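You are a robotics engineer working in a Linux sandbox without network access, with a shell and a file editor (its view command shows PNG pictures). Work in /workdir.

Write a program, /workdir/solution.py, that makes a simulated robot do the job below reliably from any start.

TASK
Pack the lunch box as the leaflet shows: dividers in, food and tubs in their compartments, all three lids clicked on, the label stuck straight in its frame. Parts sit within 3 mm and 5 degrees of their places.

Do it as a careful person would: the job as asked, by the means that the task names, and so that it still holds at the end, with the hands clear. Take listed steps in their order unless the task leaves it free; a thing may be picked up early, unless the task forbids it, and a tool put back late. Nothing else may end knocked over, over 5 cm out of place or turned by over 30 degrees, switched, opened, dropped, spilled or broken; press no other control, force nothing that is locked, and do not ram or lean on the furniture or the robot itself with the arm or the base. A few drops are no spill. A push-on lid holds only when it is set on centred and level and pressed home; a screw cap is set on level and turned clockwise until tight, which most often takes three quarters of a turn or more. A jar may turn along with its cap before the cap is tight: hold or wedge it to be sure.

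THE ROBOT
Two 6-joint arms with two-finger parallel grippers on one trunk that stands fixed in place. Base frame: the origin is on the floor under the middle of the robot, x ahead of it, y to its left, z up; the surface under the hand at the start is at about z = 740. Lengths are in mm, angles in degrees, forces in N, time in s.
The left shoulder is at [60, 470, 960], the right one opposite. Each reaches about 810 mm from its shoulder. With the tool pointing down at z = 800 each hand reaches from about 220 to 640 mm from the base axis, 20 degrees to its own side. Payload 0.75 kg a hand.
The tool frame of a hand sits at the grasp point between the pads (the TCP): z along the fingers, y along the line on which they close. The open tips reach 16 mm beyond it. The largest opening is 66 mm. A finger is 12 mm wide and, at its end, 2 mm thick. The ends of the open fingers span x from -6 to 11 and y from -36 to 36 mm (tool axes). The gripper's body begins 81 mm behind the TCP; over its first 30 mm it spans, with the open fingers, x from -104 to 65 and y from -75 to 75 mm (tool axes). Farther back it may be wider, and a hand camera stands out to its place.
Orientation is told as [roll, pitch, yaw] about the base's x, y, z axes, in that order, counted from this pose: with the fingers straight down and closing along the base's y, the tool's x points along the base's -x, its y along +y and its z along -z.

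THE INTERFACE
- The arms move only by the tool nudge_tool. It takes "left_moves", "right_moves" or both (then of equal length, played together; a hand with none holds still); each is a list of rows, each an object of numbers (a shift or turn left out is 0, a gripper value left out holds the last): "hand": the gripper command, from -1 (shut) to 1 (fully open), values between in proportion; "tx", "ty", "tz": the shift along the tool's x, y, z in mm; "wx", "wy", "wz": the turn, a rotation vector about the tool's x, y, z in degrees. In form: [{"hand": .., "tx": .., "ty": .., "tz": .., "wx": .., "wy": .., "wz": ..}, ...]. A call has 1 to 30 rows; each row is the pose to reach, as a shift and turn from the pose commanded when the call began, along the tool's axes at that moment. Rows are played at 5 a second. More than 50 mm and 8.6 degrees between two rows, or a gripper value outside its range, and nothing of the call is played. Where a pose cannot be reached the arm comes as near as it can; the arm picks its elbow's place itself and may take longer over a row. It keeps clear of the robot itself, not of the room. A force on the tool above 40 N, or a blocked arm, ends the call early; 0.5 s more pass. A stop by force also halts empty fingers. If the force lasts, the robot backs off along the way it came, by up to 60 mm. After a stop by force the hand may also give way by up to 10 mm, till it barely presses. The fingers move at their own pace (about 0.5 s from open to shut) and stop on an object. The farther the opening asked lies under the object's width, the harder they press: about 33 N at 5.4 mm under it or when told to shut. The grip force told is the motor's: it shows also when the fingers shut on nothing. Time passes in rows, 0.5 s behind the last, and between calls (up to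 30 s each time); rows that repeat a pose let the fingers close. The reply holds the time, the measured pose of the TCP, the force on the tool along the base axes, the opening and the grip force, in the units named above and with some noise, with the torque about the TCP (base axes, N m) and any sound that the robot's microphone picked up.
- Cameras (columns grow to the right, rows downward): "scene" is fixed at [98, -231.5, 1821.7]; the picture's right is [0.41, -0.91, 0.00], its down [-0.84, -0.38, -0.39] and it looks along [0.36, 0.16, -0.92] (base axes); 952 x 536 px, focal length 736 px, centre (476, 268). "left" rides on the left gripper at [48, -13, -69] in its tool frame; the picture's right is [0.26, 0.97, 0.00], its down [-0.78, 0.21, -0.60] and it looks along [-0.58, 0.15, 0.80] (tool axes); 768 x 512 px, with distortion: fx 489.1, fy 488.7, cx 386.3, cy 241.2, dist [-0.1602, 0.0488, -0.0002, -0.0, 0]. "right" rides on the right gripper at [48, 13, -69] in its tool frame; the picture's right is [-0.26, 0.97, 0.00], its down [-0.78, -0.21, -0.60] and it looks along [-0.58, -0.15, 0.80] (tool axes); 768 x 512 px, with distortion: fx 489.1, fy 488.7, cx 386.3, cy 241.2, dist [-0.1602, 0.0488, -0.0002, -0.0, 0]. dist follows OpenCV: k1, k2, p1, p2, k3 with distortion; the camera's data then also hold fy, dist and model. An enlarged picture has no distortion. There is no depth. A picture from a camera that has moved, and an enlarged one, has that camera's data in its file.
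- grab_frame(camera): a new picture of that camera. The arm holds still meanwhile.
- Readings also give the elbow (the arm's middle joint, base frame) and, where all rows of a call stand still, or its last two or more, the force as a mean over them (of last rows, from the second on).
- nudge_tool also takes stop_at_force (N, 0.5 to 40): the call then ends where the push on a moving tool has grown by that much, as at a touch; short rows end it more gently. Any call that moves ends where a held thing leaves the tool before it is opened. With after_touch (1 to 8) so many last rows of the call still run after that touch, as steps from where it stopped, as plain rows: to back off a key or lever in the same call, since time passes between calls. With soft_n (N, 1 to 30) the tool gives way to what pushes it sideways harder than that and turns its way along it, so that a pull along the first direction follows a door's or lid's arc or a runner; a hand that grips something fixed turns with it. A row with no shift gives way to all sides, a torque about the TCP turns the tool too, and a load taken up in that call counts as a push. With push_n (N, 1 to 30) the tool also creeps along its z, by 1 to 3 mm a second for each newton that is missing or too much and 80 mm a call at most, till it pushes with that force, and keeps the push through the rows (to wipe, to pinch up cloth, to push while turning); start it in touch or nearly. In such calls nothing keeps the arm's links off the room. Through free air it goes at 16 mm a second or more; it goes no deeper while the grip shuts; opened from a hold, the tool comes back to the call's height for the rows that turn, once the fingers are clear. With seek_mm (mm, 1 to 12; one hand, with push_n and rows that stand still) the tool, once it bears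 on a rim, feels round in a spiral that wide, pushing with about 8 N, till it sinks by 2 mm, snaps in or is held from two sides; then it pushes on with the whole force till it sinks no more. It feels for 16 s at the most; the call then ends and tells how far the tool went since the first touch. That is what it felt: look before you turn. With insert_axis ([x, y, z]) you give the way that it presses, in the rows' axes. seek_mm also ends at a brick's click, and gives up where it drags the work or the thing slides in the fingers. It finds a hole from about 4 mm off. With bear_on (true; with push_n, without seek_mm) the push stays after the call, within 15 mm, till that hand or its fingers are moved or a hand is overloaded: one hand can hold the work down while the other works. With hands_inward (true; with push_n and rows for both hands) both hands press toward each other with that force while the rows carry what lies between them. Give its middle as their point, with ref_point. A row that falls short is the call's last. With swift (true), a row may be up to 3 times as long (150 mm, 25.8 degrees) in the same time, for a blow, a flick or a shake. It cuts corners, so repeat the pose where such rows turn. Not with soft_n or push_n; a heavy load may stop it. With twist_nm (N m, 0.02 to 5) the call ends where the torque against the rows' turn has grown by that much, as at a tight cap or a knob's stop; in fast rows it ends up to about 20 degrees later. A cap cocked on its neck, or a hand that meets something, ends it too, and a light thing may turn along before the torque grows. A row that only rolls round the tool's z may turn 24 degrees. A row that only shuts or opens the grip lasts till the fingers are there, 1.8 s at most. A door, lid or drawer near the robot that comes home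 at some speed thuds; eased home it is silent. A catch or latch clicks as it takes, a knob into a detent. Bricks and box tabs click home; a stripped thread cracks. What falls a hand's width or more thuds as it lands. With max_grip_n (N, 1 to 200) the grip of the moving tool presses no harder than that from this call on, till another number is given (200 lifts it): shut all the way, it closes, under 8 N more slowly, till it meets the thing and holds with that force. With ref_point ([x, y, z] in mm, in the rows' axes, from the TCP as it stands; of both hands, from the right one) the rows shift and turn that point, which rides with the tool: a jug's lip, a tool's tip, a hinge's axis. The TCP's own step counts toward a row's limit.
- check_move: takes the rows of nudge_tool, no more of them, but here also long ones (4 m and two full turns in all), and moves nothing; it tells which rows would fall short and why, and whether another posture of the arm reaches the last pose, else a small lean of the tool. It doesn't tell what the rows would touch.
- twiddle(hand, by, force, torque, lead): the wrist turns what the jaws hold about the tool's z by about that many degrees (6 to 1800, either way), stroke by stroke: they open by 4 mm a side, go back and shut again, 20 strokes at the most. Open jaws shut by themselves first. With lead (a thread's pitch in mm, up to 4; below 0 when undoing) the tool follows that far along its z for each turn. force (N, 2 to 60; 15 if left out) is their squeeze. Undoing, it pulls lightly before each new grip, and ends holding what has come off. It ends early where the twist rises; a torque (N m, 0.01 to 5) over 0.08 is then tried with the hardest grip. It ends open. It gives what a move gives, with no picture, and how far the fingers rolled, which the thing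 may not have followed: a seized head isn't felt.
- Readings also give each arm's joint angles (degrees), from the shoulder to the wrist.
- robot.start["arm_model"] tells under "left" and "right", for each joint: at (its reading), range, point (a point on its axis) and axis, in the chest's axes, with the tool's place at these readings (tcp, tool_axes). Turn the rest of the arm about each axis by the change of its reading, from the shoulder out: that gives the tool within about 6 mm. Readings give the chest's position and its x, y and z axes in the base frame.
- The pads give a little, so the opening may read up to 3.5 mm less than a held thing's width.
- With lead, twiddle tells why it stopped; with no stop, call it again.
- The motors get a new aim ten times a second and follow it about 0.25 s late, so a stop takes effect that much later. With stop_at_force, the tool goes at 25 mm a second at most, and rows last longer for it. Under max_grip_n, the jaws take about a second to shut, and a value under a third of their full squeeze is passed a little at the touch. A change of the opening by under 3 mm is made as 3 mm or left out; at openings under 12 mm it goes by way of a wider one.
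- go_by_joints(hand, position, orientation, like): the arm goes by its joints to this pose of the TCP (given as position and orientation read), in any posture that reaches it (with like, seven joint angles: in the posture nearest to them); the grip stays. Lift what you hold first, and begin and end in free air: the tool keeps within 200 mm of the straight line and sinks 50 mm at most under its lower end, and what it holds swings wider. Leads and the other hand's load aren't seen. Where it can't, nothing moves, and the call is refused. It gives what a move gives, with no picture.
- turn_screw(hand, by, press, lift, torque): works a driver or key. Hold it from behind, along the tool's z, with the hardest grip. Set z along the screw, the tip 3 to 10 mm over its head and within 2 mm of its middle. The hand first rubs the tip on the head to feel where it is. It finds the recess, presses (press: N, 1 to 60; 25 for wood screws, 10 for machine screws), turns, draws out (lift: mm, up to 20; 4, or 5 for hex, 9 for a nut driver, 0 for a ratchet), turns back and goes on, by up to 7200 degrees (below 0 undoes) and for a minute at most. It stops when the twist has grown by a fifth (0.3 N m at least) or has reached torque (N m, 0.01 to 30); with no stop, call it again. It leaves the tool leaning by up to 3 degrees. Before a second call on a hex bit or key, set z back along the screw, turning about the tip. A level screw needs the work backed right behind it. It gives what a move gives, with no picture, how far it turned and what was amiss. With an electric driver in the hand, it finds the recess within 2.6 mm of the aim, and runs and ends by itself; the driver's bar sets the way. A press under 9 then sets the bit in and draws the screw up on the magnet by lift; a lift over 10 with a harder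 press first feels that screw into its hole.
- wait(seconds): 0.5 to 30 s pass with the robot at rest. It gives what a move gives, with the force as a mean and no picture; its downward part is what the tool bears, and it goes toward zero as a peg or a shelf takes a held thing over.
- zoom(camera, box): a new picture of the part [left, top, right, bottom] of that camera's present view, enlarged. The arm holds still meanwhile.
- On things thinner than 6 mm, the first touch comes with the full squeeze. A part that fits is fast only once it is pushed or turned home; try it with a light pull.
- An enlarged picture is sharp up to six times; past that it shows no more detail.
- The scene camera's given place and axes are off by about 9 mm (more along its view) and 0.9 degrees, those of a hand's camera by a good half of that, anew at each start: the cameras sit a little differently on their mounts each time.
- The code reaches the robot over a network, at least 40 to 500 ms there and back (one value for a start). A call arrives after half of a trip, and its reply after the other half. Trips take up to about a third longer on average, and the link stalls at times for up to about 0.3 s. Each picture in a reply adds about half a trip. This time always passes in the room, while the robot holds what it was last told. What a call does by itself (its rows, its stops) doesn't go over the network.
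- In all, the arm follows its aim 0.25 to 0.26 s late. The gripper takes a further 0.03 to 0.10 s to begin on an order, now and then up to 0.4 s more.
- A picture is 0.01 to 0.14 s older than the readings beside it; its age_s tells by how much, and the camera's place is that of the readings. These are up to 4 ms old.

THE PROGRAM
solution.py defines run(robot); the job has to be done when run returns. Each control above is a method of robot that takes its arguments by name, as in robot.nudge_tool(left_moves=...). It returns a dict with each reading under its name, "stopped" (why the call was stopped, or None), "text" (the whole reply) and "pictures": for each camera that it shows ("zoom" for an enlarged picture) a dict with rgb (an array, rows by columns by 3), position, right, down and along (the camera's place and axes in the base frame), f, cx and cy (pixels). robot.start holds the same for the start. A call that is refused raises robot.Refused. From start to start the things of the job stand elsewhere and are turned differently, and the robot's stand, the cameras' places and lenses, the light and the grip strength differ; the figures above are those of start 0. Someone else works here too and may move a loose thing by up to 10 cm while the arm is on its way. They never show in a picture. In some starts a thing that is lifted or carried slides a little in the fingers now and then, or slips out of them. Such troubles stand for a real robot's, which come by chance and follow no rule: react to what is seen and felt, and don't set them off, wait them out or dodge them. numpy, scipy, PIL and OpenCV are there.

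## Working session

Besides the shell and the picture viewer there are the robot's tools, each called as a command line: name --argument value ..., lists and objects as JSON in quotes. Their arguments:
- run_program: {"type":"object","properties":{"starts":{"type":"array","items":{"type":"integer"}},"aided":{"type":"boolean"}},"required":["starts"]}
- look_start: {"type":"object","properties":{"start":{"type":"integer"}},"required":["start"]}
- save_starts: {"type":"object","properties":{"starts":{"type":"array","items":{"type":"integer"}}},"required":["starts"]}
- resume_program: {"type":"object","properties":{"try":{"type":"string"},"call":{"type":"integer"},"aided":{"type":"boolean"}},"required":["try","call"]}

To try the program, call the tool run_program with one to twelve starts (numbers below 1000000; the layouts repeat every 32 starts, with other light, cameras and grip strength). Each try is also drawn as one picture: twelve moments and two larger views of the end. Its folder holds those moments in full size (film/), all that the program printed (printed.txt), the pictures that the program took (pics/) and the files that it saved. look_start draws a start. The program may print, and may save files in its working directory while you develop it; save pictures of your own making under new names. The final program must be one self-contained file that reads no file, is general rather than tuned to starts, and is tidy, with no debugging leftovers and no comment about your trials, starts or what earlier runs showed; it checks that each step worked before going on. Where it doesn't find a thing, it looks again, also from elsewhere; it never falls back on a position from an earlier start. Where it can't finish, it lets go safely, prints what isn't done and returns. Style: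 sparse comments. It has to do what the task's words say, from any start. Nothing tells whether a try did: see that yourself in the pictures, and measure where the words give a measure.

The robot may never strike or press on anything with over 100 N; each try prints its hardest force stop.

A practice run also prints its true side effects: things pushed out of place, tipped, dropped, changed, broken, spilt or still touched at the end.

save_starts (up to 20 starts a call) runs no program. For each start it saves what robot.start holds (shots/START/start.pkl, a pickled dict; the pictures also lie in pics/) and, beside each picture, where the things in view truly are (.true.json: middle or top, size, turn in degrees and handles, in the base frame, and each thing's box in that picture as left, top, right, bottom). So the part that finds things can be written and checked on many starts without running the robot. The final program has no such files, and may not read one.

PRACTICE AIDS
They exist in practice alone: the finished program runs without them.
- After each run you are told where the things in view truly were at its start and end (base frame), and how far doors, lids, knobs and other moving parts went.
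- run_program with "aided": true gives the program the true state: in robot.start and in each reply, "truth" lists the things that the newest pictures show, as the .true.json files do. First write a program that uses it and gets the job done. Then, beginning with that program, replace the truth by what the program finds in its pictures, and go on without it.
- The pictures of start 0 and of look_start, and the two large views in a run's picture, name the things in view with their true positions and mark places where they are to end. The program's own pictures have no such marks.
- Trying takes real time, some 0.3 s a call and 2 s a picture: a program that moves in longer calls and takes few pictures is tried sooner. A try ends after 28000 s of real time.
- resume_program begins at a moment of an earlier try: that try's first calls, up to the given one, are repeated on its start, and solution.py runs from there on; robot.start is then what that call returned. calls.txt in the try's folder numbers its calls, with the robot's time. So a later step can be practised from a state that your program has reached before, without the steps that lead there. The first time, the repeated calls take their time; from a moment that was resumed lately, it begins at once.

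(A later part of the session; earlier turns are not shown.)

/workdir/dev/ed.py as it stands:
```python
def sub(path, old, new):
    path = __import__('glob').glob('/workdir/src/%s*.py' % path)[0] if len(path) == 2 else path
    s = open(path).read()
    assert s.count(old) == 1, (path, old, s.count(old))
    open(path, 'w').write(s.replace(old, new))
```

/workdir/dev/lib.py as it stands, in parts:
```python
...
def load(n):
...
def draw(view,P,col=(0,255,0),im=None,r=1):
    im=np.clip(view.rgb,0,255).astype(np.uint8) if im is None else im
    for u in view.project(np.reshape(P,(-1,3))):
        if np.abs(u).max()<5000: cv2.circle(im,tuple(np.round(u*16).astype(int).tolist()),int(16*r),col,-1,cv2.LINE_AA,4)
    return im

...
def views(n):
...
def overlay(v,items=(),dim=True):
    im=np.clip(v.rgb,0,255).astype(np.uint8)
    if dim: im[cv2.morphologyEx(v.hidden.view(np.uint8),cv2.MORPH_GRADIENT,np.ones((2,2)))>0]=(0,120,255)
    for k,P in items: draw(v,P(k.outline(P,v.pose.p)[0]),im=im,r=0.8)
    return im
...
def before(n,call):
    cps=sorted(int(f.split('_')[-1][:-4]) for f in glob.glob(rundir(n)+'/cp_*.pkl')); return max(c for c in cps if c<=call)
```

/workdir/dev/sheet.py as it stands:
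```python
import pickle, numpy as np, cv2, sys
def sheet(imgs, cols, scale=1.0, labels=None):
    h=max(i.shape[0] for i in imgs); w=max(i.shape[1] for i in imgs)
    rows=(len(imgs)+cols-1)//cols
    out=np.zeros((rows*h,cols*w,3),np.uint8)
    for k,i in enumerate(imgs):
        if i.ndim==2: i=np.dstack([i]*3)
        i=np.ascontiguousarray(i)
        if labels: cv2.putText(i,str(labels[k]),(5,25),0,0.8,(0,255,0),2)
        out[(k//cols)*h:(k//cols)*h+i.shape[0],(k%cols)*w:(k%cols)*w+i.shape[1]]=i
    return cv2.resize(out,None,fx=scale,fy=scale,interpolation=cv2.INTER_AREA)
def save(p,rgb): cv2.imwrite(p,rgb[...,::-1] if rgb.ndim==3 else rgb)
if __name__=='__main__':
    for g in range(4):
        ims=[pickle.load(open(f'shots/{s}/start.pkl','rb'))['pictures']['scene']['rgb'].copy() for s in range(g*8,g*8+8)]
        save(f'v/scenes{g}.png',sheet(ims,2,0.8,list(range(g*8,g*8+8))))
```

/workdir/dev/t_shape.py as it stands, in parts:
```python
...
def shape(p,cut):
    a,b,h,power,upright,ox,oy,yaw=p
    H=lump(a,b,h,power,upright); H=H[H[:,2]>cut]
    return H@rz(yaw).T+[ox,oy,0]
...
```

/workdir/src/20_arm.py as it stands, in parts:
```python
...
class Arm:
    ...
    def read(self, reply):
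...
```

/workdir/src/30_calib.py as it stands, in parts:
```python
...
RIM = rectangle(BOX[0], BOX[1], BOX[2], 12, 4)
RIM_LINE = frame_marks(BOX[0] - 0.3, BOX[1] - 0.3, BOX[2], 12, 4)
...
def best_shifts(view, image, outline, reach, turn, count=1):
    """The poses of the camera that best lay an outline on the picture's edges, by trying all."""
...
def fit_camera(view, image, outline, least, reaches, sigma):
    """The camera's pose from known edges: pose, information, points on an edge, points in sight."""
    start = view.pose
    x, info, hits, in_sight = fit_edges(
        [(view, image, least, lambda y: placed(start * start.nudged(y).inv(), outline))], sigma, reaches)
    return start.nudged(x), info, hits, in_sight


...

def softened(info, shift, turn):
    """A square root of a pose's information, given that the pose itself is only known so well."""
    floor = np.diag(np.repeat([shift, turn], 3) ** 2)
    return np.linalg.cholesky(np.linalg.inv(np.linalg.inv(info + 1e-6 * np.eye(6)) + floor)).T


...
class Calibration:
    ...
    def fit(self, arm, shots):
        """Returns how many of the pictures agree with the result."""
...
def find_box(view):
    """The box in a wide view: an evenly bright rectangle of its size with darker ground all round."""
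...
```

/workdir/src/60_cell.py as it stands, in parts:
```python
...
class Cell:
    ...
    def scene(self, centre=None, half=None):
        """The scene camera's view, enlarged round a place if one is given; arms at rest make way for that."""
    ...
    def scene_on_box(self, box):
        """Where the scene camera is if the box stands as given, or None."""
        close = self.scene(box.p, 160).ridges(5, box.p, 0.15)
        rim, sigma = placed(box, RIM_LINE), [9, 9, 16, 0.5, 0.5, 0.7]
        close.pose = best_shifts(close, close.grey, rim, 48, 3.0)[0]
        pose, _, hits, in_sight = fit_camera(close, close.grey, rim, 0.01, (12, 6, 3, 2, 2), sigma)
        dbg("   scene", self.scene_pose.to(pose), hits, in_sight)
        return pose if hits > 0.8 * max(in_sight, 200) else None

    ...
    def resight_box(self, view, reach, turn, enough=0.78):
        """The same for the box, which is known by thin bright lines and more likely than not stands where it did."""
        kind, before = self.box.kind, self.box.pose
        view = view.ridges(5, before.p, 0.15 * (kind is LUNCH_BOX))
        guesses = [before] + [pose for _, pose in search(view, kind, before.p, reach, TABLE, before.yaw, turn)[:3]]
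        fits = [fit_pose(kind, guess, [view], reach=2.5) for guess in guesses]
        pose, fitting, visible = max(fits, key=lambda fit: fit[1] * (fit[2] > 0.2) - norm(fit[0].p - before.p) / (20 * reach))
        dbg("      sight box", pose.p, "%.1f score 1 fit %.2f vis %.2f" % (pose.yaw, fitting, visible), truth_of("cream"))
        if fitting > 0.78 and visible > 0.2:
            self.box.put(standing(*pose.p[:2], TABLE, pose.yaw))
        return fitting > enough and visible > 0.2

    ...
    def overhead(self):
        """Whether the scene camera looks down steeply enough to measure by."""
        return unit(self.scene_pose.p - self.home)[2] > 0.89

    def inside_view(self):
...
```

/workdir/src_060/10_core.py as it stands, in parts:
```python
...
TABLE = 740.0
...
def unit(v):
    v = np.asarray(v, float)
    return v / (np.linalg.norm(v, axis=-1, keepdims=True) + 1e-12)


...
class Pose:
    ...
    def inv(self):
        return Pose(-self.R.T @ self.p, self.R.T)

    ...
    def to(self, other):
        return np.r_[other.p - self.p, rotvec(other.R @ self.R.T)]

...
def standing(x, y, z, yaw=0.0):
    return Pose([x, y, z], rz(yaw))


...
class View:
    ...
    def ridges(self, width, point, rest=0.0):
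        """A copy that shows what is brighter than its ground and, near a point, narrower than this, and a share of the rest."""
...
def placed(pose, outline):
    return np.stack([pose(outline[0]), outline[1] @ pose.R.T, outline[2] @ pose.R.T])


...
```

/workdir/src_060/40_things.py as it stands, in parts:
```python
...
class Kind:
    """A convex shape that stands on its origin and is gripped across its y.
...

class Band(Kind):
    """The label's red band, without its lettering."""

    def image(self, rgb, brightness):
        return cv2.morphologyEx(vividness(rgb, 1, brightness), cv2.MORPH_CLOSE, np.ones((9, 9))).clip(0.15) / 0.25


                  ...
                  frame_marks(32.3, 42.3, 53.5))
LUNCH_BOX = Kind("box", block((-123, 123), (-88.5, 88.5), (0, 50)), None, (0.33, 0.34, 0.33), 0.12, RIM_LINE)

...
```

```bash
cd /workdir && sed -n 250,500p src/70_job.py
```

```text
        if not any(push(shift, -8, 10) for shift in (3.5, 3, 3, 3, 3)):
            raise Mishap("the %s doesn't meet the wall" % thing.kind.name)
        centre(end, -8, 10)
        push(2, -12, -3.5)
        arm.go(tool(end, 0.8, -12, -3.5), tool(end, 0.5, -12, -8.5), speed=15, free=False)
        centre(-end, -12, -8.5)
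        seated = tool(end, 0, home, home)
        try:
            self.lower(arm, tool(end, 0.3, -16, -16), 15, 5.5, 20)
            self.lower(arm, seated, 8, 6)
        except Mishap:
            # Caught at one end, it turns and wedges, and would lift the box unless it is set level first.
            held = self.pivoted(arm, thing.kind, held, self.glance(arm))
            arm.go(tool(end, 0, -6, -6), speed=15, free=False)
            raise
        arm.go(seated.up(max(-5, arm.pose.p[2] - seated.p[2] - 6)), speed=20, free=False)

    def hook_on(self, arm, goal, held):
        """Hangs one corner of the big lid over the box, draws it against the walls and then lets the rest down."""
        far = -np.sign(held.inv().p[0])
        side = -np.sign(goal.inv()(arm.shoulder)[1])
        outward = np.array([far, side, 0.0])
        corner = outward * BOX + UP * SKIRT

        def tool(shift, height, lean):
            lid = goal * Pose(corner + shift * outward + height * UP, rot(lean * np.array([-5 * side, 3.5 * far, 0])))
            return lid * Pose(-corner) * held.inv()

        arm.go(tool(3, SKIRT + 5, 1), speed=40)
        arm.settle(tool(3, SKIRT + 5, 1), 1.2, held(corner), 1.5, 0.6)
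        for stage in (tool(3, 1.5, 1), tool(-2.5, 1.5, 1), tool(-2.5, 0.5, 0.4), tool(-2, -1.5, 0)):
            arm.go(stage, speed=14, free=False)
            dbg("      hook", stage.to(arm.pose), arm.force, truth_of("cream"))

    def room_to_open(self, arm, thing, floor):
        """The opening that leaves the fingers about as far from other things as from the one they let go."""
        solids = self.solids(thing) + [Solid(standing(0, 0, 0), 2000, 2000, floor - 1)]
        for play in (9, 7, 5.5, 4.5, 3.5):
            gap = min(OPENING, arm.width + 2 * play)
            if clearance([arm.pose], hand_points(round(gap)), solids)[0] > play / 2 - 1:
                break
        return gap

    def free_room(self):
        """Points of the table and the tray, and how far each is from anything that isn't a known loose thing."""
        centre, half = (440, 50), (250, 370)
        view = self.scene(centre, half)
        top, seen, grid = view.flat(view.rgb, centre, half, TABLE, 2.0)
        level = top.mean(2) + 1
        plain = seen & (np.ptp(top, axis=2) < 0.14 * level) & (np.abs(np.log(level / cv2.medianBlur(level, 5))) < 0.05)
        plain &= np.abs(np.log(level / view.brightness)) < 0.35
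        for thing in self.things:
            if thing.pose and thing.kind in SMALL:
                plain |= solid_of(thing.kind, thing.pose).distance(grid + 15 * UP) < 22
        plain[:3] = plain[-3:] = plain[:, :3] = plain[:, -3:] = False
        room = 2.0 * cv2.distanceTransform(cv2.medianBlur(plain.view(np.uint8), 3), cv2.DIST_L2, 5)
        return grid, np.minimum(room, solid_of(LUNCH_BOX, self.box.pose).distance(grid + 15 * UP))

    def relay(self, thing, goal, solids, ground, aside):
        """The cost of going by way of a free spot, and the plan to that spot."""
        kind, (grid, room), best = thing.kind, ground, (np.inf, None)
        for solid in solids:
            room = np.minimum(room, solid.distance(grid + 8 * UP))
        reach = np.array([np.linalg.norm((grid - arm.shoulder)[..., :2], axis=-1) for arm in self.arms])
        distances = [norm((thing.pose.p - arm.shoulder)[:2]) for arm in self.arms]
        # The best spots are in easy reach of both hands; a far thing may first have to be drawn nearer to one.
        wishes = [(np.abs(reach.max(0) - 560), False)] * 6
        if min(distances) > 640 or aside:
            wishes += [(np.abs(reach[np.argmin(distances)] - 580), True)] * 4
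        barred = (room < kind.half[1] + 7) | (np.linalg.norm(grid - thing.pose.p, axis=-1) < 100 * aside)
        cramped = 3 * np.maximum(kind.half[0] + 30 - room, 0) + 1e4 * barred
        for unease, roundabout in wishes:
            index = np.unravel_index((unease + cramped).argmin(), room.shape)
            if cramped[index] >= 1e4 or best[0] < 8:
                break
            for yaw in (0,) if kind.round else range(0, 180, 30):
                spot = standing(*grid[index][:2], self.floor_at(grid[index]), yaw)
                if Solid(spot, *kind.half, 10, kind.corner).distance(grid[room < 1] + 5 * UP).min(initial=9) < 6:
                    continue
                second = best_plan(self.arms, kind, spot, goal, solids, self.leaflet)
                rest = second.cost if second else 14 if roundabout and (aside or unease[index] < 40) else np.inf
                first = rest < best[0] and best_plan(self.arms, kind, thing.pose, spot, solids, self.leaflet)
                if first and first.cost + rest < best[0]:
                    best = (first.cost + rest, first)
            cramped[np.linalg.norm(grid - grid[index], axis=-1) < 30] = 2e4
        return best

    def choose(self, thing, aside, ground, without=None):
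        """The plan for a thing's next move, what it costs with what must follow, and whether it ends in the box."""
        kind, goal, solids = thing.kind, self.box.pose * thing.place, self.solids(thing, without)
        frame = self.box.pose.up(55)(BIG_LID.marks[0, ::12])
        plan = not aside and best_plan(self.arms, kind, thing.pose, goal, solids, self.leaflet,
                                       (4, 2.5, 1) if thing.box and kind is not BIG_LID else (7, 4.5),
                                       (lambda arm, q: 10 * self.covering(arm, q, frame)) if kind is BIG_LID else None)
        cost = plan.cost if plan else np.inf
        if kind in SMALL and (not plan or cost > 12 and not thing.box):
            detour, first = self.relay(thing, goal, solids, ground(), aside)
            if detour + 6 < cost:
                return first, detour, False
        return plan, cost, True

    def in_the_way(self, thing, ground, most):
        """A neighbour, or something between the hands, without which a thing could be moved for less than most."""
        def distance(other):
            return min(norm(other.pose.p - thing.pose.p), 50 + norm(other.pose.p[:2] - [440, 0]) + 100 * bool(other.box))

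        others = [other for other in self.things if other is not thing and other.pose and other.kind in SMALL]
        options = [(self.choose(thing, False, ground, other)[1], k, other)
                   for k, other in enumerate(sorted(others, key=distance)[:4])]
        return next((other for cost, _, other in sorted(options) if cost < most and self.choose(other, True, ground)[0]), None)

    def move(self, thing, aside=False):
        """One pick and place toward the thing's place, or to a spot aside. Returns whether it went to its place."""
        kind, ground = thing.kind, functools.lru_cache(self.free_room)
        if self.tumbled(thing):
            plan = not thing.box and rolling_plan(self.arms, kind, thing.pose, thing.foot, self.solids(thing), self.leaflet)
            dbg("ROLL", plan and (plan.cost, plan.arm.side, 180 - plan.taking.tilt, 180 - plan.hanging.tilt))
            if plan:
                return self.follow(thing, plan, False)
            aside = True
        plan, cost, boxed = self.choose(thing, aside, ground)
        neighbour = (cost > 30 and not aside or not plan and thing.foot is not None) and self.in_the_way(thing, ground, cost - 14)
        if neighbour:
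            self.fetch(neighbour, aside=True)
            return False
        if not plan:
            raise Stuck("the %s can't be brought to its place" % kind.name)
        dbg(thing.kind.name, plan.arm.side, "boxed" if boxed else "relay", "cost %.1f lean %.0f" % (plan.cost, 180 - plan.taking.tilt), plan.end.p, plan.arm.joints(thing.pose * plan.taking), plan.arm.joints(plan.end * plan.hanging))
        return self.follow(thing, plan, boxed)

    def follow(self, thing, plan, boxed):
        boxed = self.deliver(thing, plan, self.take(thing, plan), boxed)
        self.park(plan.arm)
        return boxed

    def tumbled(self, thing):
        """Whether a bite that has fallen lies the wrong way up."""
        if thing.falls and thing.kind is BITE:
            view = self.scene(thing.pose.p, 30)
            self.hide_others(view, thing)
            thing.foot = BITE.foot(view, thing.pose)
            dbg("LOOK", thing.pose.p, truth_of("bite", thing.pose.p), thing.foot)
        return thing.foot is not None

    def deliver(self, thing, plan, held, boxed):
        """Carries a gripped thing to the end of its plan; if it won't go there, back to where it came from."""
        arm, kind, seat = plan.arm, thing.kind, self.box.pose.inv() * plan.end if boxed else None
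        origin, back = (thing.pose, thing.box and thing.seat), False
        thing.lose()
        for attempt in range(6):
            try:
                goal, held = self.carry(thing, plan, held, seat)
                self.set_down(thing, plan, goal, held, bool(seat))
                return boxed and not back
            except Mishap as mishap:
                dbg("   mishap", mishap)
                if not holds(arm, kind):
                    thing.falls += 1
                    thing.lose((arm.pose * held).p)
                    if seat and norm((self.box.pose * seat).p - thing.last.p) < 25 and kind not in (LONG, SHORT):
                        thing.put(self.box.pose * seat, self.box)
                    raise
                if (attempt > 2 or isinstance(mishap, OutOfReach)) and kind not in (LONG, SHORT):
                    (plan.end, seat), back = origin, True
        raise Failed("the %s doesn't go into its place" % kind.name)

    def fetch(self, thing, aside=False):
        """Goes on until a thing has been set down at its place, or aside."""
        spotted = False
        while True:
            checkpoint(self)
            thing.tries += 1
            if thing.tries > 16:
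                raise Failed("the %s isn't in its place" % thing.kind.name)
            try:
                if not thing.pose:
                    self.find(thing)
                if not thing.box and not spotted:
                    self.update(thing)
                spotted = False
                if self.move(thing, aside) or aside and not thing.box:
                    return
            except Mishap as mishap:
                dbg("   mishap", mishap)
                spotted = isinstance(mishap, OutOfReach)
                for arm in self.arms:
                    if arm.gap:
                        self.withdraw(arm)
                    self.park(arm)
                if thing.pose and not thing.box and thing.tries % 3 == 0:
                    thing.lose()
                self.inspect()
                if not aside and thing.miss()[0] < 2.3 and thing.miss()[1] < 4:
                    return

    def inspect(self):
        """Measures where the things in the box lie."""
        view = self.inside_view()
        blocked = view.hidden.copy()
        for thing in self.things:
            view.hidden = blocked.copy()
            if thing.slotted:
                self.resight_divider(view, thing)
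            elif thing.box:
                self.hide_others(view, thing)
                seen = self.resight(view, thing, 8, 2 if thing.kind.half[0] > 50 else 12)
                dbg("   lies", thing.kind.name, seen, thing.place.to(thing.seat)[[0, 1]], "%.1f" % wrap(thing.seat.yaw - thing.place.yaw, 180), true_seat(thing))
                if not seen and thing.shown(view) > 0.4:
                    thing.lose()
                else:
                    self.tumbled(thing)

    def resight_divider(self, view, thing):
        """The one that went in last may stand with an end beside its guides."""
        newest = thing is [other for other in self.things if other.box][-1]
        for first, second in itertools.product((0, 7.5, -7.5) if newest else (0,), repeat=2):
            guess = standing(0, (first + second) / 2, 0, np.degrees((second - first) / (2 * thing.kind.half[0])))
            pose, fitting, _ = fit_pose(thing.kind, self.box.pose * thing.place * guess, [view],
                                        [0.01, 0.6, 0.02, 0.02, 0.02, 0.3 if first or second else 0.09], 1.5)
            dbg("   lies", thing.kind.name, "%.2f" % fitting, first, second, (self.box.pose * thing.place).to(pose)[[0, 1]], true_seat(thing))
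            if fitting > 0.7:
                return thing.put(pose, self.box)

    def pack(self, things):
        """Moves the things in their order until all lie in their places."""
        while True:
            amiss = [thing for thing in things if max(thing.miss()[0], 0.62 * thing.miss()[1]) > thing.limit]
            for thing in things:
                thing.limit = thing.limit if thing in amiss else max(thing.limit, 2.3)
            if not amiss:
                return
            thing, middle_bite = amiss[0], self.of_kind(BITE)[-1]
            thing.placings += bool(thing.box)
            thing.limit = 1.7 + 0.25 * thing.placings
            try:
                if thing.kind is BITE and thing is not middle_bite and middle_bite.box:
                    self.fetch(middle_bite, aside=True)
                self.fetch(thing)
            except Stuck:
                if thing.miss()[0] > 10 or thing.miss()[1] > 16:
                    raise
                thing.limit = 10
            self.inspect()
```

```bash
cd /workdir && cat src/80_lids.py; cat dev/x_common.py dev/x_all.py dev/x_first.py dev/wrap.py
```

```text
# ---------------------------------------------------------------- lids and label

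TIP = np.array([2.5, 0.0, 16.2])
# The label bends at its thirds; it is pinched this deep at its near end.
FOLD, DEPTH = 70 / 3, 10.5
# How far it draws back as it is let go.
SLACK = 0.5


def pinch(turn, flip):
    """The tool's pose about the label's near fold."""
    R = rz(90 + turn) @ np.array([[0.0, 0, 1], [1, 0, 0], [0, 1, 0]]) @ rz(flip)
    return Pose([0, DEPTH - FOLD, 0], R) * Pose(-TIP)


def peeling(label, grip, slope):
    """The opening, and the tool's poses: before the label, round its end, bending that up, gripping it, and lifted."""
    tangent, fold = np.tan(np.radians(slope)), label * Pose([0, FOLD - 35, 0], rx(-slope))
    depth = 8.5 + 4.5 * tangent
    gap = depth * tangent + 10.5
    around = fold * Pose(rx(slope) @ [0, -FOLD, 0] + [0, FOLD + depth - DEPTH, gap / 2 - 4.5]) * grip
    rise = 4.5 * np.hypot(1, tangent) + FOLD * np.sin(max(0, np.radians(slope) - np.arcsin(min(1, gap / 2 / FOLD))))
    return gap, around * Pose([0, 0, -22]), around, around.up(rise), fold * grip, (fold * grip).up(22)


def laying(frame, grip, steep, slope):
    """The tool's pose at which the label's far edge lies on its line and its far third has this slope.

    Below zero that third lies flat and the middle one comes down too.
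    """
    far, middle = max(slope, 0), max((steep + 1.9 * slope) / 2.9, 2)
    return frame * Pose([0, 35, 0] + (rx(-far) + rx(-middle)) @ [0, -FOLD, 0], rx(-steep)) * grip


def level(pose, z):
    return standing(*pose.p[:2], z, pose.yaw)


class Job(Packer):
    def fingertips(self, point):
        """The arm and the tool's pose that best put the shut fingers on a point from above."""
        options = []
        for arm, pitch in itertools.product(self.arms, (0, 10, 20, 30)):
            tool = Pose(point, rz(bearing(point - arm.shoulder)) @ ry(-pitch) @ DOWNWARD) * Pose(-TIP)
            found = reach_cost(arm, tool, 40)
            if found:
                options.append((found[0] + pitch / 4, len(options), arm, tool))
        if not options:
            raise Failed("no hand reaches the place to press")
        return min(options)[2:]

    def poise(self, point):
        arm, tool = self.fingertips(point)
        for _ in range(3):
            try:
                self.travel(arm, tool.up(22), gap=0, level=CARRY + 15)
                arm.go(tool.up(7), speed=40)
                arm.settle(tool.up(7), 1.0, TIP, 1.5, 1.5)
                return arm, tool
            except Mishap as mishap:
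                dbg("   mishap", mishap)
                self.park(arm)
        raise Failed("the %s hand doesn't get to where it has to press" % arm.side)

    def snaps(self):
        return sum(arm.snaps for arm in self.arms)

    def press(self, point, most):
        """Presses harder and harder on a point until something snaps."""
        arm, tool = self.poise(point)
        q, snaps = arm.joints(tool, arm.q, 0.5, 0.0), arm.snaps
        for force in range(0, most + 1, 5):
            start, end = arm.command, arm.pressing(q, TIP, force)
            done = arm.send([start + (end - start) * part for part in (0.4, 0.8, 1.0)])
            dbg("      press", force, tool.to(arm.pose), arm.force)
            if arm.snaps > snaps or not done:
                break
        arm.send([arm.pressing(q, TIP, 0)] * done + [q])
        arm.go(tool.up(20), speed=50)
        self.park(arm)

    def clicked_on(self, lid):
        """Sets a lid on and presses it. Returns whether it was heard to snap."""
        snaps = self.snaps()
        self.fetch(lid)
        view = self.inside_view() if lid.kind is TUB_LID else self.scene(lid.pose.p, 140)
        seen = self.resight(view, lid, 10, 4)
        dbg("   lid lies", seen, lid.place.to(lid.seat), true_seat(lid))
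        if lid.miss()[0] < (5 if lid.kind is TUB_LID else 20):
            self.press(lid.pose(UP * lid.kind.height), 15 if self.snaps() > snaps else 50)
        return self.snaps() > snaps

    def cap(self, tub, contents):
        """Clicks a round lid on a tub; from then on the two are one thing."""
        lid = self.of_kind(TUB_LID)[0]
        for _ in range(5):
            lid.place = tub.seat.up(25.5)
            if self.clicked_on(lid):
                self.things.remove(lid)
                tub.kind, tub.seat = CAPPED_TUB, level(lid.seat, FLOOR)
                tub.limit, tub.placings = 1.6, 0
                self.inspect()
                return self.pack(contents)
            self.fetch(lid, aside=True)
            self.inspect()
            self.pack(contents)
        raise Failed("the lid doesn't click on the %s" % tub.kind.name)

    def make_room(self, contents):
        """Draws the box by its far wall off the robot's platform, if the big lid would meet that."""
        for _ in range(3):
            lack = 13 - PLATFORM.distance(self.box.pose(BIG_LID.hull)).min()
            if lack < 0:
                return
            side = max(np.r_[np.eye(3)[:2], -np.eye(3)[:2]], key=lambda way: self.box.pose.R[0] @ way)
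            arm, tool = self.poise(self.box.pose(side * (BOX - 17) + [0, 20 * side[0], BOX[2] - 8]))
            outward = self.box.pose.R @ side
            arm.go(tool, tool.shifted(outward * (lack + 19)), speed=15, free=False)
            dbg("   drawn", lack, tool.to(arm.pose), arm.force)
            arm.go(arm.pose.shifted(-6 * outward), speed=15)
            self.park(arm)
            self.inspect()
            self.pack(contents)

    def close(self):
        """Clicks the big lid on; from then on the box is known by the lid's frame."""
        lid = self.of_kind(BIG_LID)[0]
        for _ in range(5):
            if self.clicked_on(lid):
                yaw = self.box.pose.yaw
                self.things = self.of_kind(LABEL)
                self.box.kind = CLOSED_BOX
                self.box.put(standing(*lid.pose.p[:2], TABLE, yaw + wrap(lid.pose.yaw - yaw, 180)))
                return
            lid.put(lid.pose.up(TABLE + BOX[2] - 2.5 - lid.pose.p[2]), self.box)
        raise Failed("the big lid doesn't click on")

    def frame(self):
        return self.box.pose.up(CLOSED_BOX.height)

    def label_plan(self, label):
        """The arm, its grip, and how steep the label's end is as it is taken and as it is laid."""
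        solids = self.solids(label) + [Solid(standing(0, 0, 0), 2000, 2000, TABLE)]

        def cost(arm, tools, gap):
            joints = [arm.joints(tool, None, 10, 6) for tool in tools]
            span = min(norm(tool([0, 0, -arm.hand]) - arm.shoulder) for tool in tools)
            if any(q is None for q in joints) or span < 220 or np.ptp(joints, axis=0).max() > 70:
                return np.inf
            points = hand_points(round(gap))
            room = clearance(tools, points[points[:, 2] < -25], solids).min()
            bend = min(abs(q[4]) for q in joints)
            if room < 6 or bend < 11:
                return np.inf
            return max(0, 18 - room) ** 2 / 12 + max(0, 22 - bend) ** 2 / 15 + max(0, 235 - span) / 5 + (joints[0][5] / 150) ** 4

        options = []
        for arm, turn, flip in itertools.product(self.arms, (0, -12, 12, -24, 24), (180, 0)):
            grip = pinch(turn, flip)
            takes = [(cost(arm, poses, gap) + ((slope - 25) / 14) ** 2, slope) for slope in range(15, 56, 5)
                     for gap, *poses in [peeling(label.pose, grip, slope)]]
            lays = [(cost(arm, [laying(self.frame(), grip, steep, slope) for slope in (steep, -90)], 8)
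                     + ((steep - 55 - flip / 30) / 14) ** 2, steep) for steep in range(55, 86, 5)]
            options.append((min(takes)[0] + min(lays)[0] + (turn / 12) ** 2, len(options), arm, grip, min(takes)[1], min(lays)[1]))
        dbg("label plan", min(options)[:2], min(options)[4:])
        if min(options)[0] == np.inf:
            raise Failed("the label can't be brought to its frame")
        return min(options)[2:]

    def peel(self, label, arm, grip, slope):
        gap, before = peeling(label.pose, grip, slope)[:2]
        self.travel(arm, before, gap=gap, level=CARRY + 30)
        pose, fitting, visible = fit_pose(LABEL, label.pose, [self.glance(arm)], [4, 4, 3, 0.5, 0.5, 2], 9.0)
        dbg("   label", label.pose.to(pose), "fit %.2f vis %.2f" % (fitting, visible), truth_of("label"))
        if fitting < 0.6 or visible < 0.25:
            raise Mishap("the label isn't where it was")
        _, before, around, bending, gripping, lifted = peeling(pose, grip, slope)
        arm.go(before, around * Pose([0, 0, -7]), speed=30)
        arm.settle(around * Pose([0, 0, -7]), 1.5, TIP, 1.5, 1.5)
        arm.go(around, bending, gripping, speed=25, free=False)
        dbg("   pinch", gripping.to(arm.pose), arm.width, self.glance(arm) and truth_of("label"))
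        arm.set_gap(0, slack=False)
        dbg("   pinched", gripping.to(arm.pose), arm.width, self.glance(arm) and truth_of("label"))
        arm.go(lifted, speed=20, free=False)

    def frame_seen(self, view, frame):
        """The frame's pose by its thin lines, near the given one, or None."""
        lines, top = view.ridges(6, frame.p), Pose(UP * CLOSED_BOX.height)
        box = frame * top.inv()
        # One edge of a line is easily taken for the other, so the fit starts from all sides.
        guesses = [box * Pose([x, y, 0]) for x, y in ((0, 0), (-2.5, 0), (2.5, 0), (0, -2.5), (0, 2.5))]
        guesses += [pose for _, pose in search(lines, CLOSED_BOX, box.p, 12, box.p[2], box.yaw, 3, True)[:1]]
        fits = [fit_pose(CLOSED_BOX, guess, [lines], [2, 2, 0.5, 0.02, 0.02, 2], 2.5, guess * top) for guess in guesses]
        box, fitting, visible = max(fits, key=lambda fit: fit[1] - 0.015 * norm(fit[0].p - box.p))
        dbg("      frame", (frame.inv() * box * top).p, "%.1f fit %.2f vis %.2f" % ((frame.inv() * box).yaw, fitting, visible))
        return box * top if fitting > 0.45 and visible > 0.1 else None

    def label_miss(self, view, frame, slope):
        """Where the label would come to lie, in the frame's axes, by its red band."""
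        edge = Pose([0, BAND.half[1], 0])
        tilted = Pose(R=rx(-slope)) * edge.inv()
        band = frame * Pose([0, 35, 0]) * tilted
        for _, pose in search(view, BAND, band.p, 18, band.p[2], band.yaw, 12)[:2]:
            line = frame * level(frame.inv() * pose * edge, 0)
            band, fitting, visible = fit_pose(BAND, line * tilted, [view], [4, 4, 0.4, 5 if slope else 1, 1, 5], 4.0, line)
            miss = level(frame.inv() * band * edge, 0) * Pose([0, -35, 0])
            dbg("      band", miss.p, "%.1f tilt %.0f fit %.2f vis %.2f" % (miss.yaw, band.tilt, fitting, visible), truth_of("label"), truth_of("cream"))
            if fitting > 0.6 and visible > 0.4:
                return miss
        raise Mishap("the label isn't seen over its frame")

    def steer(self, arm, grip, steep, frame, creep):
        """Steers the label while only its far edge touches. Returns the frame, the frame to aim at and the true grip."""
        aim, slope, height = frame, max(20, steep - 40), frame.p[2]
        arm.go(laying(aim, grip, steep, steep), speed=25)
        for step in range(8):
            tool, lifted = (laying(aim, grip, steep, angle) for angle in (slope, steep))
            arm.go(tool, speed=25)
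            arm.settle(tool, 0.7 if step else 2.0, TIP, 1.2, 0.8)
            view, before = self.glance(arm), frame
            frame = self.frame_seen(view, level(frame, height)) or frame
            miss = self.label_miss(view, frame, slope).shifted([0, creep, 0])
            # What the label is off along its length comes of how deep it is gripped.
            aim = level(arm.pose * tool.inv() * aim, frame.p[2]) * miss.inv()
            deeper = np.array([0, (frame.inv() * aim).p[1], 0])
            aim, grip = aim * Pose(-deeper), grip.shifted(deeper)
            if slope < 18 and norm(miss.p) < 1.1 and abs(miss.yaw) < 1.7:
                break
            # If the box has come along, the glue has taken hold.
            if step and norm((frame.p - before.p)[:2]) > 1.5:
                arm.go(lifted.up(2), speed=20, free=False)
            slope = 14
        return level(frame, height), aim, grip

    def lay(self, label, arm, grip, steep):
        """Lowers the label into its frame and lets go if it lies right; else peels it off again."""
        frame, creep, grip = self.frame(), 0.0, grip.shifted([0, -3.5, 0])
        for landing in range(6):
            self.travel(arm, laying(frame, grip, steep, steep).up(12), label,
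                        (Pose([0, FOLD - 35, 0]) * grip).inv(), level=CARRY + 30 * (landing == 0))
            frame = self.frame_seen(self.glance(arm), level(frame, self.frame().p[2]))
            if not frame:
                raise Mishap("the frame isn't where it was")
            frame, aim, grip = self.steer(arm, grip, steep, frame, creep)
            tools = [laying(aim, grip, steep, slope) for slope in (steep, 14, 6, 0, -12, -90)]
            arm.go(*tools[2:], speed=15, free=False)
            view = self.glance(arm)
            frame = self.frame_seen(view, frame) or frame
            miss = self.label_miss(view, frame, 0).shifted([0, -SLACK, 0])
            if max(norm(miss.p) / 3, abs(miss.yaw) / 5) > 0.5 + 0.12 * min(landing, 4):
                creep += 0.7 * miss.p[1]
                arm.go(*tools[-2::-1], speed=15, free=False)
            elif self.stays(arm, tools[-1], frame):
                self.box.put(level(frame, TABLE))
                return label.put(self.frame(), self.box)
        raise Mishap("the label doesn't come to lie straight")

    def stays(self, arm, tool, frame):
        """Lets go of the label and returns whether it stays on the lid; if it clings to a finger, grips it again."""
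        arm.set_gap(8, slack=False)
        away = tool.shifted(frame.R @ [0, -9, 0]) * Pose([0, 0, -12])
        arm.go(away, speed=15)
        arm.go(away.up(20), speed=20)
        view = self.glance(arm)
        try:
            if norm(self.label_miss(view, self.frame_seen(view, frame) or frame, 0).p) < 7:
                return True
        except Mishap:
            pass
        arm.set_gap(0)
        return False

    def rub_down(self):
        spots = [self.frame()([x, y, 0]) for y in (FOLD, 0, -FOLD) for x in (-12, 12)]
        arm, first = self.poise(spots[0])
        commands = []
        for spot in spots:
            tool = first.shifted(spot - spots[0])
            above, q = (arm.joints(tool.up(height), arm.q, 0.5, 0.0) for height in (8, 0))
            commands += [above] * 2 + [arm.pressing(q, TIP, force) for force in (0, 6, 10, 10, 10, 0)] + [above]
        arm.send(commands)
        arm.go(tool.up(25), speed=50)
        self.park(arm)

    def stick(self):
        label, peeled = self.of_kind(LABEL)[0], False
        for _ in range(4):
            checkpoint(self)
            try:
                self.track_box()
                peeled = peeled and not self.resight(self.scene(label.pose.p, 90), label, 14, 4)
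                if not peeled:
                    self.update(label)
                    arm, grip, slope, steep = self.label_plan(label)
                    self.peel(label, arm, grip, slope)
                    peeled = True
                self.lay(label, arm, grip, steep)
                break
            except Mishap as mishap:
                dbg("   mishap", mishap)
                self.park(self.right)
                self.park(self.left)
        else:
            raise Failed("the label isn't on the lid")
        self.rub_down()
        view = self.track_box()
        miss = self.label_miss(view, self.frame_seen(view, self.frame()) or self.frame(), 0)
        if norm(miss.p) > 3 or abs(miss.yaw) > 5:
            raise Failed("the label doesn't lie straight in its frame")

    def undone(self):
        return [thing.kind.name for thing in self.things
                if thing.kind in (TUB_LID, BIG_LID, LABEL) or thing.miss()[0] > 3 or thing.miss()[1] > 5]

    def let_go(self):
        """Sets down whatever a hand still holds and takes the hands away."""
        for arm in self.arms:
            try:
                if arm.gap == 0 and arm.width > 0.8:
                    arm.go(arm.pose.up(TABLE + 8 - arm.pose(TIP)[2]), speed=25, free=False, stop_at_force=8)
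                    arm.set_gap(min(OPENING, arm.width + 12))
                self.park(arm)
            except (Failed, self.robot.Refused):
                continue

    def run(self):
        contents = [thing for thing in self.things if thing.kind not in (TUB_LID, BIG_LID, LABEL)]
        self.calibrate()
        self.survey()
        self.pack(contents)
        for tub in self.of_kind(RADISH, SAUCE):
            self.cap(tub, contents)
        self.make_room(contents)
        self.close()
        self.stick()


def leaflet():
    """The things in the order of packing. X runs along the box to the right, Y to the back."""
    return [Thing(LONG), Thing(SHORT, -40, yaw=90), Thing(SHORT, 40, yaw=90),
            Thing(CROQUETTE, -80, 43), Thing(RIB, 0, 43),
            Thing(BITE, 61, 61.5), Thing(BITE, 100, 61.5), Thing(BITE, 80.5, 25),
            Thing(ROLL, -80, -63), Thing(ROLL, -80, -23),
            Thing(RADISH, 0, -43), Thing(SAUCE, 80, -43), Thing(TUB_LID), Thing(TUB_LID),
            Thing(BIG_LID, z=BOX[2] - SKIRT), Thing(LABEL)]


def run(robot):
    job = Job(robot, leaflet())
    try:
        job.run()
        print("The lunch box is packed, closed and labelled.")
    except Exception as reason:
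        print("Not finished: %s. Still to do: %s." % (reason, ", ".join(job.undone())))
        job.let_go()


def boot(robot):
    c = restored()
    if c:
        for a in c.arms:
            a.read(robot.start)
            if not hasattr(a, 'calibrated'): a.calibrated = a.offset
        for t in c.things + [c.box]:
            t.tries = 0
            for k, v in vars(Thing(LUNCH_BOX)).items():
                if not hasattr(t, k): setattr(t, k, v)
    else:
        c = Job(robot, leaflet()); c.calibrate(); dbg('box', c.box.pose.p, c.box.pose.yaw, truth_of('cream lunch'), [a.white for a in c.arms], c.scene_white)
        c.survey()
        for t in c.things:
            dbg('SURVEY', t.kind.name, t.pose.p, '%.0f' % t.pose.yaw, [x for x in sorted(robot.start.get('truth') or [], key=lambda x: norm(x['centre'][:2] - t.pose.p[:2]))[:1] for x in [(x['name'], t.pose.p[:2] - x['centre'][:2])]])
    return c


def run(robot):
    c = boot(robot)
    try:
        contents = [t for t in c.things if t.kind not in (TUB_LID, BIG_LID, LABEL)]
        if c.box.kind is LUNCH_BOX:
            c.pack(contents)
            for tub in c.of_kind(RADISH, SAUCE): c.cap(tub, contents)
            c.make_room(contents); c.close()
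        c.stick()
        print('DONE')
    except (Failed, robot.Refused) as reason:
        print('FAILED', reason); _tb.print_exc(file=_sys.stdout); c.let_go()


def run(robot):
    c = boot(robot)
    try:
        c.pack(c.things[:1])
        print('DONE')
    except (Failed, robot.Refused) as reason:
        print('FAILED', reason); _tb.print_exc(file=_sys.stdout); c.let_go()


import pickle as _pickle, sys as _sys, traceback as _tb, time as _time, io as _io, base64 as _b64, zlib as _zlib
np.set_printoptions(precision=2, suppress=True, linewidth=220)
_R = [None]
def dbg(*a):
    print('[%d]' % getattr(_R[0], 'n', 0), *a)
def truth_of(word, near=None):
    ts = [t for t in (getattr(_R[0], 'truth', None) or []) if word in t['name']]
    if near is not None: ts = sorted(ts, key=lambda t: norm(np.array(t['centre'][:2]) - near[:2]))[:1]
    return [(t['centre'], t['yaw'], t['tilt']) for t in ts]
class _P(_pickle.Pickler):
    def persistent_id(s, o):
        if o is _R[0]: return 'robot'
        if isinstance(o, (type, Kind)):
            for k, v in list(globals().items()):
                if v is o and not k.startswith('_'): return 'g:' + k
        if isinstance(o, np.ndarray) and o.size > 20000: return 'z:' + repr(o.shape)
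        if isinstance(o, dict) and 'pictures' in o: return 'reply'
class _U(_pickle.Unpickler):
    def persistent_load(s, i):
        return _R[0] if i == 'robot' else _R[0].start if i == 'reply' else globals()[i[2:]] if i[0] == 'g' else np.zeros(eval(i[2:]), np.uint8)
def checkpoint(state):
    with open('cp_%d.pkl' % _R[0].n, 'wb') as f: _P(f).dump(state)
    print('== checkpoint', _R[0].n, 't', getattr(_R[0], 't', 0))
def restored():
    s = globals().get('_STATE')
    if s: _R[0].n = _CALL
    return s and _U(_io.BytesIO(_zlib.decompress(_b64.b64decode(s)))).load()
class _Log:
    def __init__(s, robot):
        s._r = robot; s.start = robot.start; s.Refused = robot.Refused; s.n = 0; s.truth = robot.start.get('truth'); s.t = 0
        s._f = open('log.pkl', 'wb'); s._put('start', {}, robot.start)
    def _put(s, name, kw, r):
        r = dict(r); r['pictures'] = {c: {k: v for k, v in p.items() if k != 'rgb'} for c, p in r.get('pictures', {}).items()}
        _pickle.dump((name, kw, r), s._f); s._f.flush()
    def __getattr__(s, name):
        def call(**kw):
            try: r = getattr(s._r, name)(**kw)
            except s.Refused as e: print('   <refused>', name, e, kw if name[0] == 'g' else ''); raise
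            s._put(name, kw, r); s.n += 1; s.t = r.get('time_s', s.t)
            if r.get('pictures') and 'truth' in r: s.truth = r['truth']
            if r.get('stopped') or r.get('heard') or 'out of reach' in r['text']:
                print('   <call %d t=%s>' % (s.n, r.get('time_s')), r.get('stopped'), [l for l in r['text'].split('\n') if 'heard' in l or 'out of reach' in l])
            return r
        return call
_glance, _scene = Cell.glance, Cell.scene
def _keep(v):
    with open('views.pkl', 'ab') as f: _pickle.dump((_R[0].n, v.pose.p, v.pose.R, np.packbits(v.hidden), v.white), f)
    return v
Cell.glance = lambda s, *a: _keep(_glance(s, *a))
Cell.scene = lambda s, *a: _keep(_scene(s, *a))
_run = run
def run(robot):
    out = _sys.stdout; _sys.stdout = open('dev.txt', 'w', buffering=1); t0 = _time.time()
    try:
        _R[0] = _Log(robot); _run(_R[0])
    except Exception:
        _tb.print_exc(file=_sys.stdout); print(_tb.format_exc()[-300:], file=out)
    finally:
        print('real %.0f s, cpu %.0f s, sim %s' % (_time.time() - t0, _time.process_time(), _R[0].t)); _sys.stdout = out
def true_seat(thing):
    b = truth_of('cream lunch'); word = {'rice roll': 'roll', 'tub lid': 'round tub', 'closed tub': ' tub lid'}.get(thing.kind.name, thing.kind.name); t = truth_of(word, thing.pose.p)
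    if not b or not t: return ''
    box = standing(*b[0][0][:2], TABLE, b[0][1] + round(wrap(thing.box.pose.yaw - b[0][1]) / 180) * 180)
    box = standing(*box.p, box.yaw + 0.5 * np.clip(wrap(thing.box.pose.yaw - box.yaw), -0.5, 0.5))
    return 'true', (box.inv()(t[0][0]) - thing.place.p - UP * thing.kind.height / 2).round(1), round(wrap(t[0][1] - box.yaw - thing.place.yaw, 180)), t[0][2]
Solid.bevel = 0.0
```

```bash
cd /workdir && cat dev/ed.py && cat > t_fb3.py <<'E'
exec(open('/workdir/dev/lib.py').read())
n='069_start115'
V=views(n); L=load(n)
ims=[]
for k in V:
    v=V[k]
    b=[t for t in (v.truth or []) if 'cream' in t['name']]
    if 'zoom' in v.name:
        print(k,v.name,[(t['centre'],t['yaw']) for t in b]); continue
    box=find_box(v)
    print(k,v.name,box and (box.p,box.yaw),[(t['centre'],t['yaw']) for t in b])
    im=overlay(v)
    if box: draw(v,box(RIM[0]),im=im,r=0.8)
    ims.append(im)
save(sheet(ims[:2],2),'v/a.png') if False else cv2.imwrite('v/a.png',np.vstack(ims[:2])[...,::-1])
E
python3 t_fb3.py; grep -v -E 'sight|traced|lies' runs/069_start115/dev.txt | head -20
```

```text
def sub(path, old, new):
    path = __import__('glob').glob('/workdir/src/%s*.py' % path)[0] if len(path) == 2 else path
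    s = open(path).read()
    assert s.count(old) == 1, (path, old, s.count(old))
    open(path, 'w').write(s.replace(old, new))
3 scenescene (array([322.,   5., 740.]), -90.0) [([345.0, -5.0, 765.0], 90.0)]
4 zoomscene [([345.0, -5.0, 765.0], 90.0)]
5 scenescene (array([322.,   5., 740.]), -90.0) [([345.0, -5.0, 765.0], 90.0)]
6 zoomscene [([345.0, -5.0, 765.0], 90.0)]
8 scenescene (array([499., 371., 740.]), -29.999999999999996) [([345.0, -5.0, 765.0], 90.0)]
10 zoomscene [([345.0, -5.0, 765.0], 90.0)]
12 scenescene (array([322.,   5., 740.]), -90.0) [([345.0, -5.0, 765.0], 90.0)]
13 zoomscene [([345.0, -5.0, 765.0], 90.0)]
14 scenescene (array([322.,   5., 740.]), -90.0) [([345.0, -5.0, 765.0], 90.0)]
15 zoomscene [([345.0, -5.0, 765.0], 90.0)]
[4]    scene [-5.52 -8.88 12.25 -1.24  0.67 -0.3 ] 189 374
[6]    scene [ -6.73 -12.21  16.75  -0.98   0.76  -0.16] 188 374
[10]    scene [ 8.12  0.34 -8.4   0.67  1.8  -2.41] 29 374
[13]    scene [ -8.08 -14.47  12.01  -1.04   0.44  -0.22] 183 374
[15]    scene [ -8.15 -14.3   12.43  -1.03   0.46  -0.21] 191 374
Traceback (most recent call last):
  File "solution.py", line 2655, in run
    _R[0] = _Log(robot); _run(_R[0])
                         ~~~~^^^^^^^
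  File "solution.py", line 2593, in run
    c = boot(robot)
  File "solution.py", line 2585, in boot
    c = Job(robot, leaflet()); c.calibrate(); dbg('box', c.box.pose.p, c.box.pose.yaw, truth_of('cream lunch'), [a.white for a in c.arms], c.scene_white)
                               ~~~~~~~~~~~^^
  File "solution.py", line 1546, in calibrate
    raise Failed("the cameras couldn't be calibrated on the box")
<run_path>.Failed: the cameras couldn't be calibrated on the box
real 34 s, cpu 8 s, sim 27.3
```

```bash
cd /workdir && cat > t_rim2.py <<'E'
exec(open('/workdir/dev/lib.py').read())
def lines(eye,slope):
    sight=eye-RIM_LINE[0]; inner=np.arange(RIM_LINE.shape[1])>=RIM_LINE.shape[1]//2
    return RIM_LINE[:,~(inner&((sight*RIM_LINE[1]).sum(1)<-slope*sight[:,2]))]
n='069_start115'; V=views(n); v=V[4]
ims=[]
for box in (standing(322,5,TABLE,-90),standing(345,-5,TABLE,90)):
  for slope,rest in ((9,0.15),(0.4,0.15),(0.4,0.3)):
    close=v.ridges(5,box.p,rest); rim=placed(box,lines(box.inv()(v.pose.p),slope))
    out=[]
    for g in best_shifts(close,close.grey,rim,48,3.0,4):
        close.pose=g
        pose,_,hits,ins=fit_camera(close,close.grey,rim,0.01,(12,6,3,2,2),[9,9,16,0.5,0.5,0.7])
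        out.append('%d/%d %s'%(hits,ins,v.pose.to(pose).round(1)))
        if len(out)==1 and rest==0.15 and slope==9:
            im=overlay(v); w=copy.copy(v); w.pose=pose; draw(w,rim[0],im=im,r=0.8); ims.append(im)
        close.pose=v.pose
    print(box.p[:2],slope,rest,' | '.join(out))
cv2.imwrite('v/a.png',np.vstack(ims)[...,::-1]); print(v.size, v.pose.p)
E
python3 t_rim2.py
```

```text
[322.   5.] 9 0.15 189/374 [-5.5 -8.9 12.2 -1.2  0.7 -0.3] | 188/374 [-5.4 -8.8 13.1 -1.2  0.7 -0.3] | 189/374 [-5.5 -8.8 12.7 -1.2  0.7 -0.3] | 124/369 [ 5.4 13.2 -0.6  0.7  1.3  0.8]
[322.   5.] 0.4 0.15 281/282 [-23.8  18.8   5.8  -0.2  -0.9   0.3] | 281/282 [-23.9  18.7   5.8  -0.2  -0.9   0.3] | 144/282 [-0.1  1.6  9.7 -1.6  0.8 -0.6] | 281/282 [-23.9  18.7   5.5  -0.2  -0.9   0.3]
[322.   5.] 0.4 0.3 282/282 [-23.8  18.1   5.8  -0.2  -0.9   0.3] | 282/282 [-23.8  18.1   5.8  -0.2  -0.9   0.3] | 282/282 [-23.8  18.1   5.8  -0.2  -0.9   0.3] | 282/282 [-23.9  18.    5.6  -0.2  -0.9   0.3]
[345.  -5.] 9 0.15 361/374 [-0.9  8.4  5.6 -0.2 -0.9  0.3] | 361/374 [-0.9  8.4  5.5 -0.2 -0.9  0.3] | 361/374 [-0.9  8.4  5.5 -0.2 -0.9  0.3] | 361/374 [-0.9  8.4  5.4 -0.2 -0.9  0.3]
[345.  -5.] 0.4 0.15 278/279 [-1.   8.7  5.6 -0.2 -0.9  0.3] | 278/279 [-1.   8.7  5.7 -0.2 -0.9  0.3] | 278/279 [-1.   8.7  5.7 -0.2 -0.9  0.3] | 278/279 [-1.1  8.6  5.4 -0.2 -0.9  0.3]
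[345.  -5.] 0.4 0.3 279/279 [-0.9  8.1  5.7 -0.2 -0.9  0.3] | 279/279 [-0.9  8.1  5.7 -0.2 -0.9  0.3] | 279/279 [-0.9  8.1  5.8 -0.2 -0.9  0.3] | 279/279 [-0.8  8.1  6.  -0.2 -0.9  0.3]
[952 536] [ -25.5  760.7 1365.6]
```

```bash
cd /workdir && cat > /tmp/e.py <<'E'
exec(open('dev/ed.py').read())
sub('30','''def softened(''','''def rim_lines(eye):
    """Both edges of the rim's bright line, less the inner one on sides that are seen from outside; in the box's axes."""
    sight, inner = eye - RIM_LINE[0], np.arange(RIM_LINE.shape[1]) >= RIM_LINE.shape[1] // 2
    return RIM_LINE[:, ~(inner & ((sight * RIM_LINE[1]).sum(1) < -0.4 * sight[:, 2]))]


def steep(eye, point):
    """Whether a camera looks down steeply enough to measure by."""
    return unit(eye - point)[2] > 0.89


def rim_ridges(view, box):
    """Brings out the rim's line; seen from the side, the step from the rim to its ground counts for more."""
    return view.ridges(5, box.p, 0.15 if steep(view.pose.p, box.p) else 0.3)


def softened(''')
sub('40','''class Band(Kind):''','''class OpenBox(Kind):
    def outline(self, pose, eye):
        return rim_lines(pose.inv()(eye))


class Band(Kind):''')
sub('40','LUNCH_BOX = Kind("box"','LUNCH_BOX = OpenBox("box"')
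sub('60','''        close = self.scene(box.p, 160).ridges(5, box.p, 0.15)
        rim, sigma = placed(box, RIM_LINE), [9, 9, 16, 0.5, 0.5, 0.7]
        close.pose = best_shifts(close, close.grey, rim, 48, 3.0)[0]
        pose, _, hits, in_sight = fit_camera(close, close.grey, rim, 0.01, (12, 6, 3, 2, 2), sigma)
''','''        close, fits = rim_ridges(self.scene(box.p, 160), box), []
        rim = placed(box, LUNCH_BOX.outline(box, close.pose.p))
        for guess in best_shifts(close, close.grey, rim, 48, 3.0, 4):
            close.pose = guess
            fits.append(fit_camera(close, close.grey, rim, 0.01, (12, 6, 3, 2, 2), [9, 9, 16, 0.5, 0.5, 0.7]))
        pose, _, hits, in_sight = max(fits, key=lambda fit: fit[2] - 5 * (fit is not fits[0]))
''')
sub('60','''        view = view.ridges(5, before.p, 0.15 * (kind is LUNCH_BOX))
''','''        view = rim_ridges(view, before) if kind is LUNCH_BOX else view.ridges(5, before.p)
''')
sub('60','''        """Whether the scene camera looks down steeply enough to measure by."""
        return unit(self.scene_pose.p - self.home)[2] > 0.89
''','''        return steep(self.scene_pose.p, self.home)
''')
E
python3 /tmp/e.py && grep -n "steep" src/*.py | head -40
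```

```text
src/30_calib.py:72:def steep(eye, point):
src/30_calib.py:73:    """Whether a camera looks down steeply enough to measure by."""
src/30_calib.py:79:    return view.ridges(5, box.p, 0.15 if steep(view.pose.p, box.p) else 0.3)
src/60_cell.py:257:        return steep(self.scene_pose.p, self.home)
src/80_lids.py:28:def laying(frame, grip, steep, slope):
src/80_lids.py:33:    far, middle = max(slope, 0), max((steep + 1.9 * slope) / 2.9, 2)
src/80_lids.py:34:    return frame * Pose([0, 35, 0] + (rx(-far) + rx(-middle)) @ [0, -FOLD, 0], rx(-steep)) * grip
src/80_lids.py:144:        """The arm, its grip, and how steep the label's end is as it is taken and as it is laid."""
src/80_lids.py:164:            lays = [(cost(arm, [laying(self.frame(), grip, steep, slope) for slope in (steep, -90)], 8)
src/80_lids.py:165:                     + ((steep - 55 - flip / 30) / 14) ** 2, steep) for steep in range(55, 86, 5)]
src/80_lids.py:214:    def steer(self, arm, grip, steep, frame, creep):
src/80_lids.py:216:        aim, slope, height = frame, max(20, steep - 40), frame.p[2]
src/80_lids.py:217:        arm.go(laying(aim, grip, steep, steep), speed=25)
src/80_lids.py:219:            tool, lifted = (laying(aim, grip, steep, angle) for angle in (slope, steep))
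src/80_lids.py:237:    def lay(self, label, arm, grip, steep):
src/80_lids.py:241:            self.travel(arm, laying(frame, grip, steep, steep).up(12), label,
src/80_lids.py:246:            frame, aim, grip = self.steer(arm, grip, steep, frame, creep)
src/80_lids.py:247:            tools = [laying(aim, grip, steep, slope) for slope in (steep, 14, 6, 0, -12, -90)]
src/80_lids.py:296:                    arm, grip, slope, steep = self.label_plan(label)
src/80_lids.py:299:                self.lay(label, arm, grip, steep)
```

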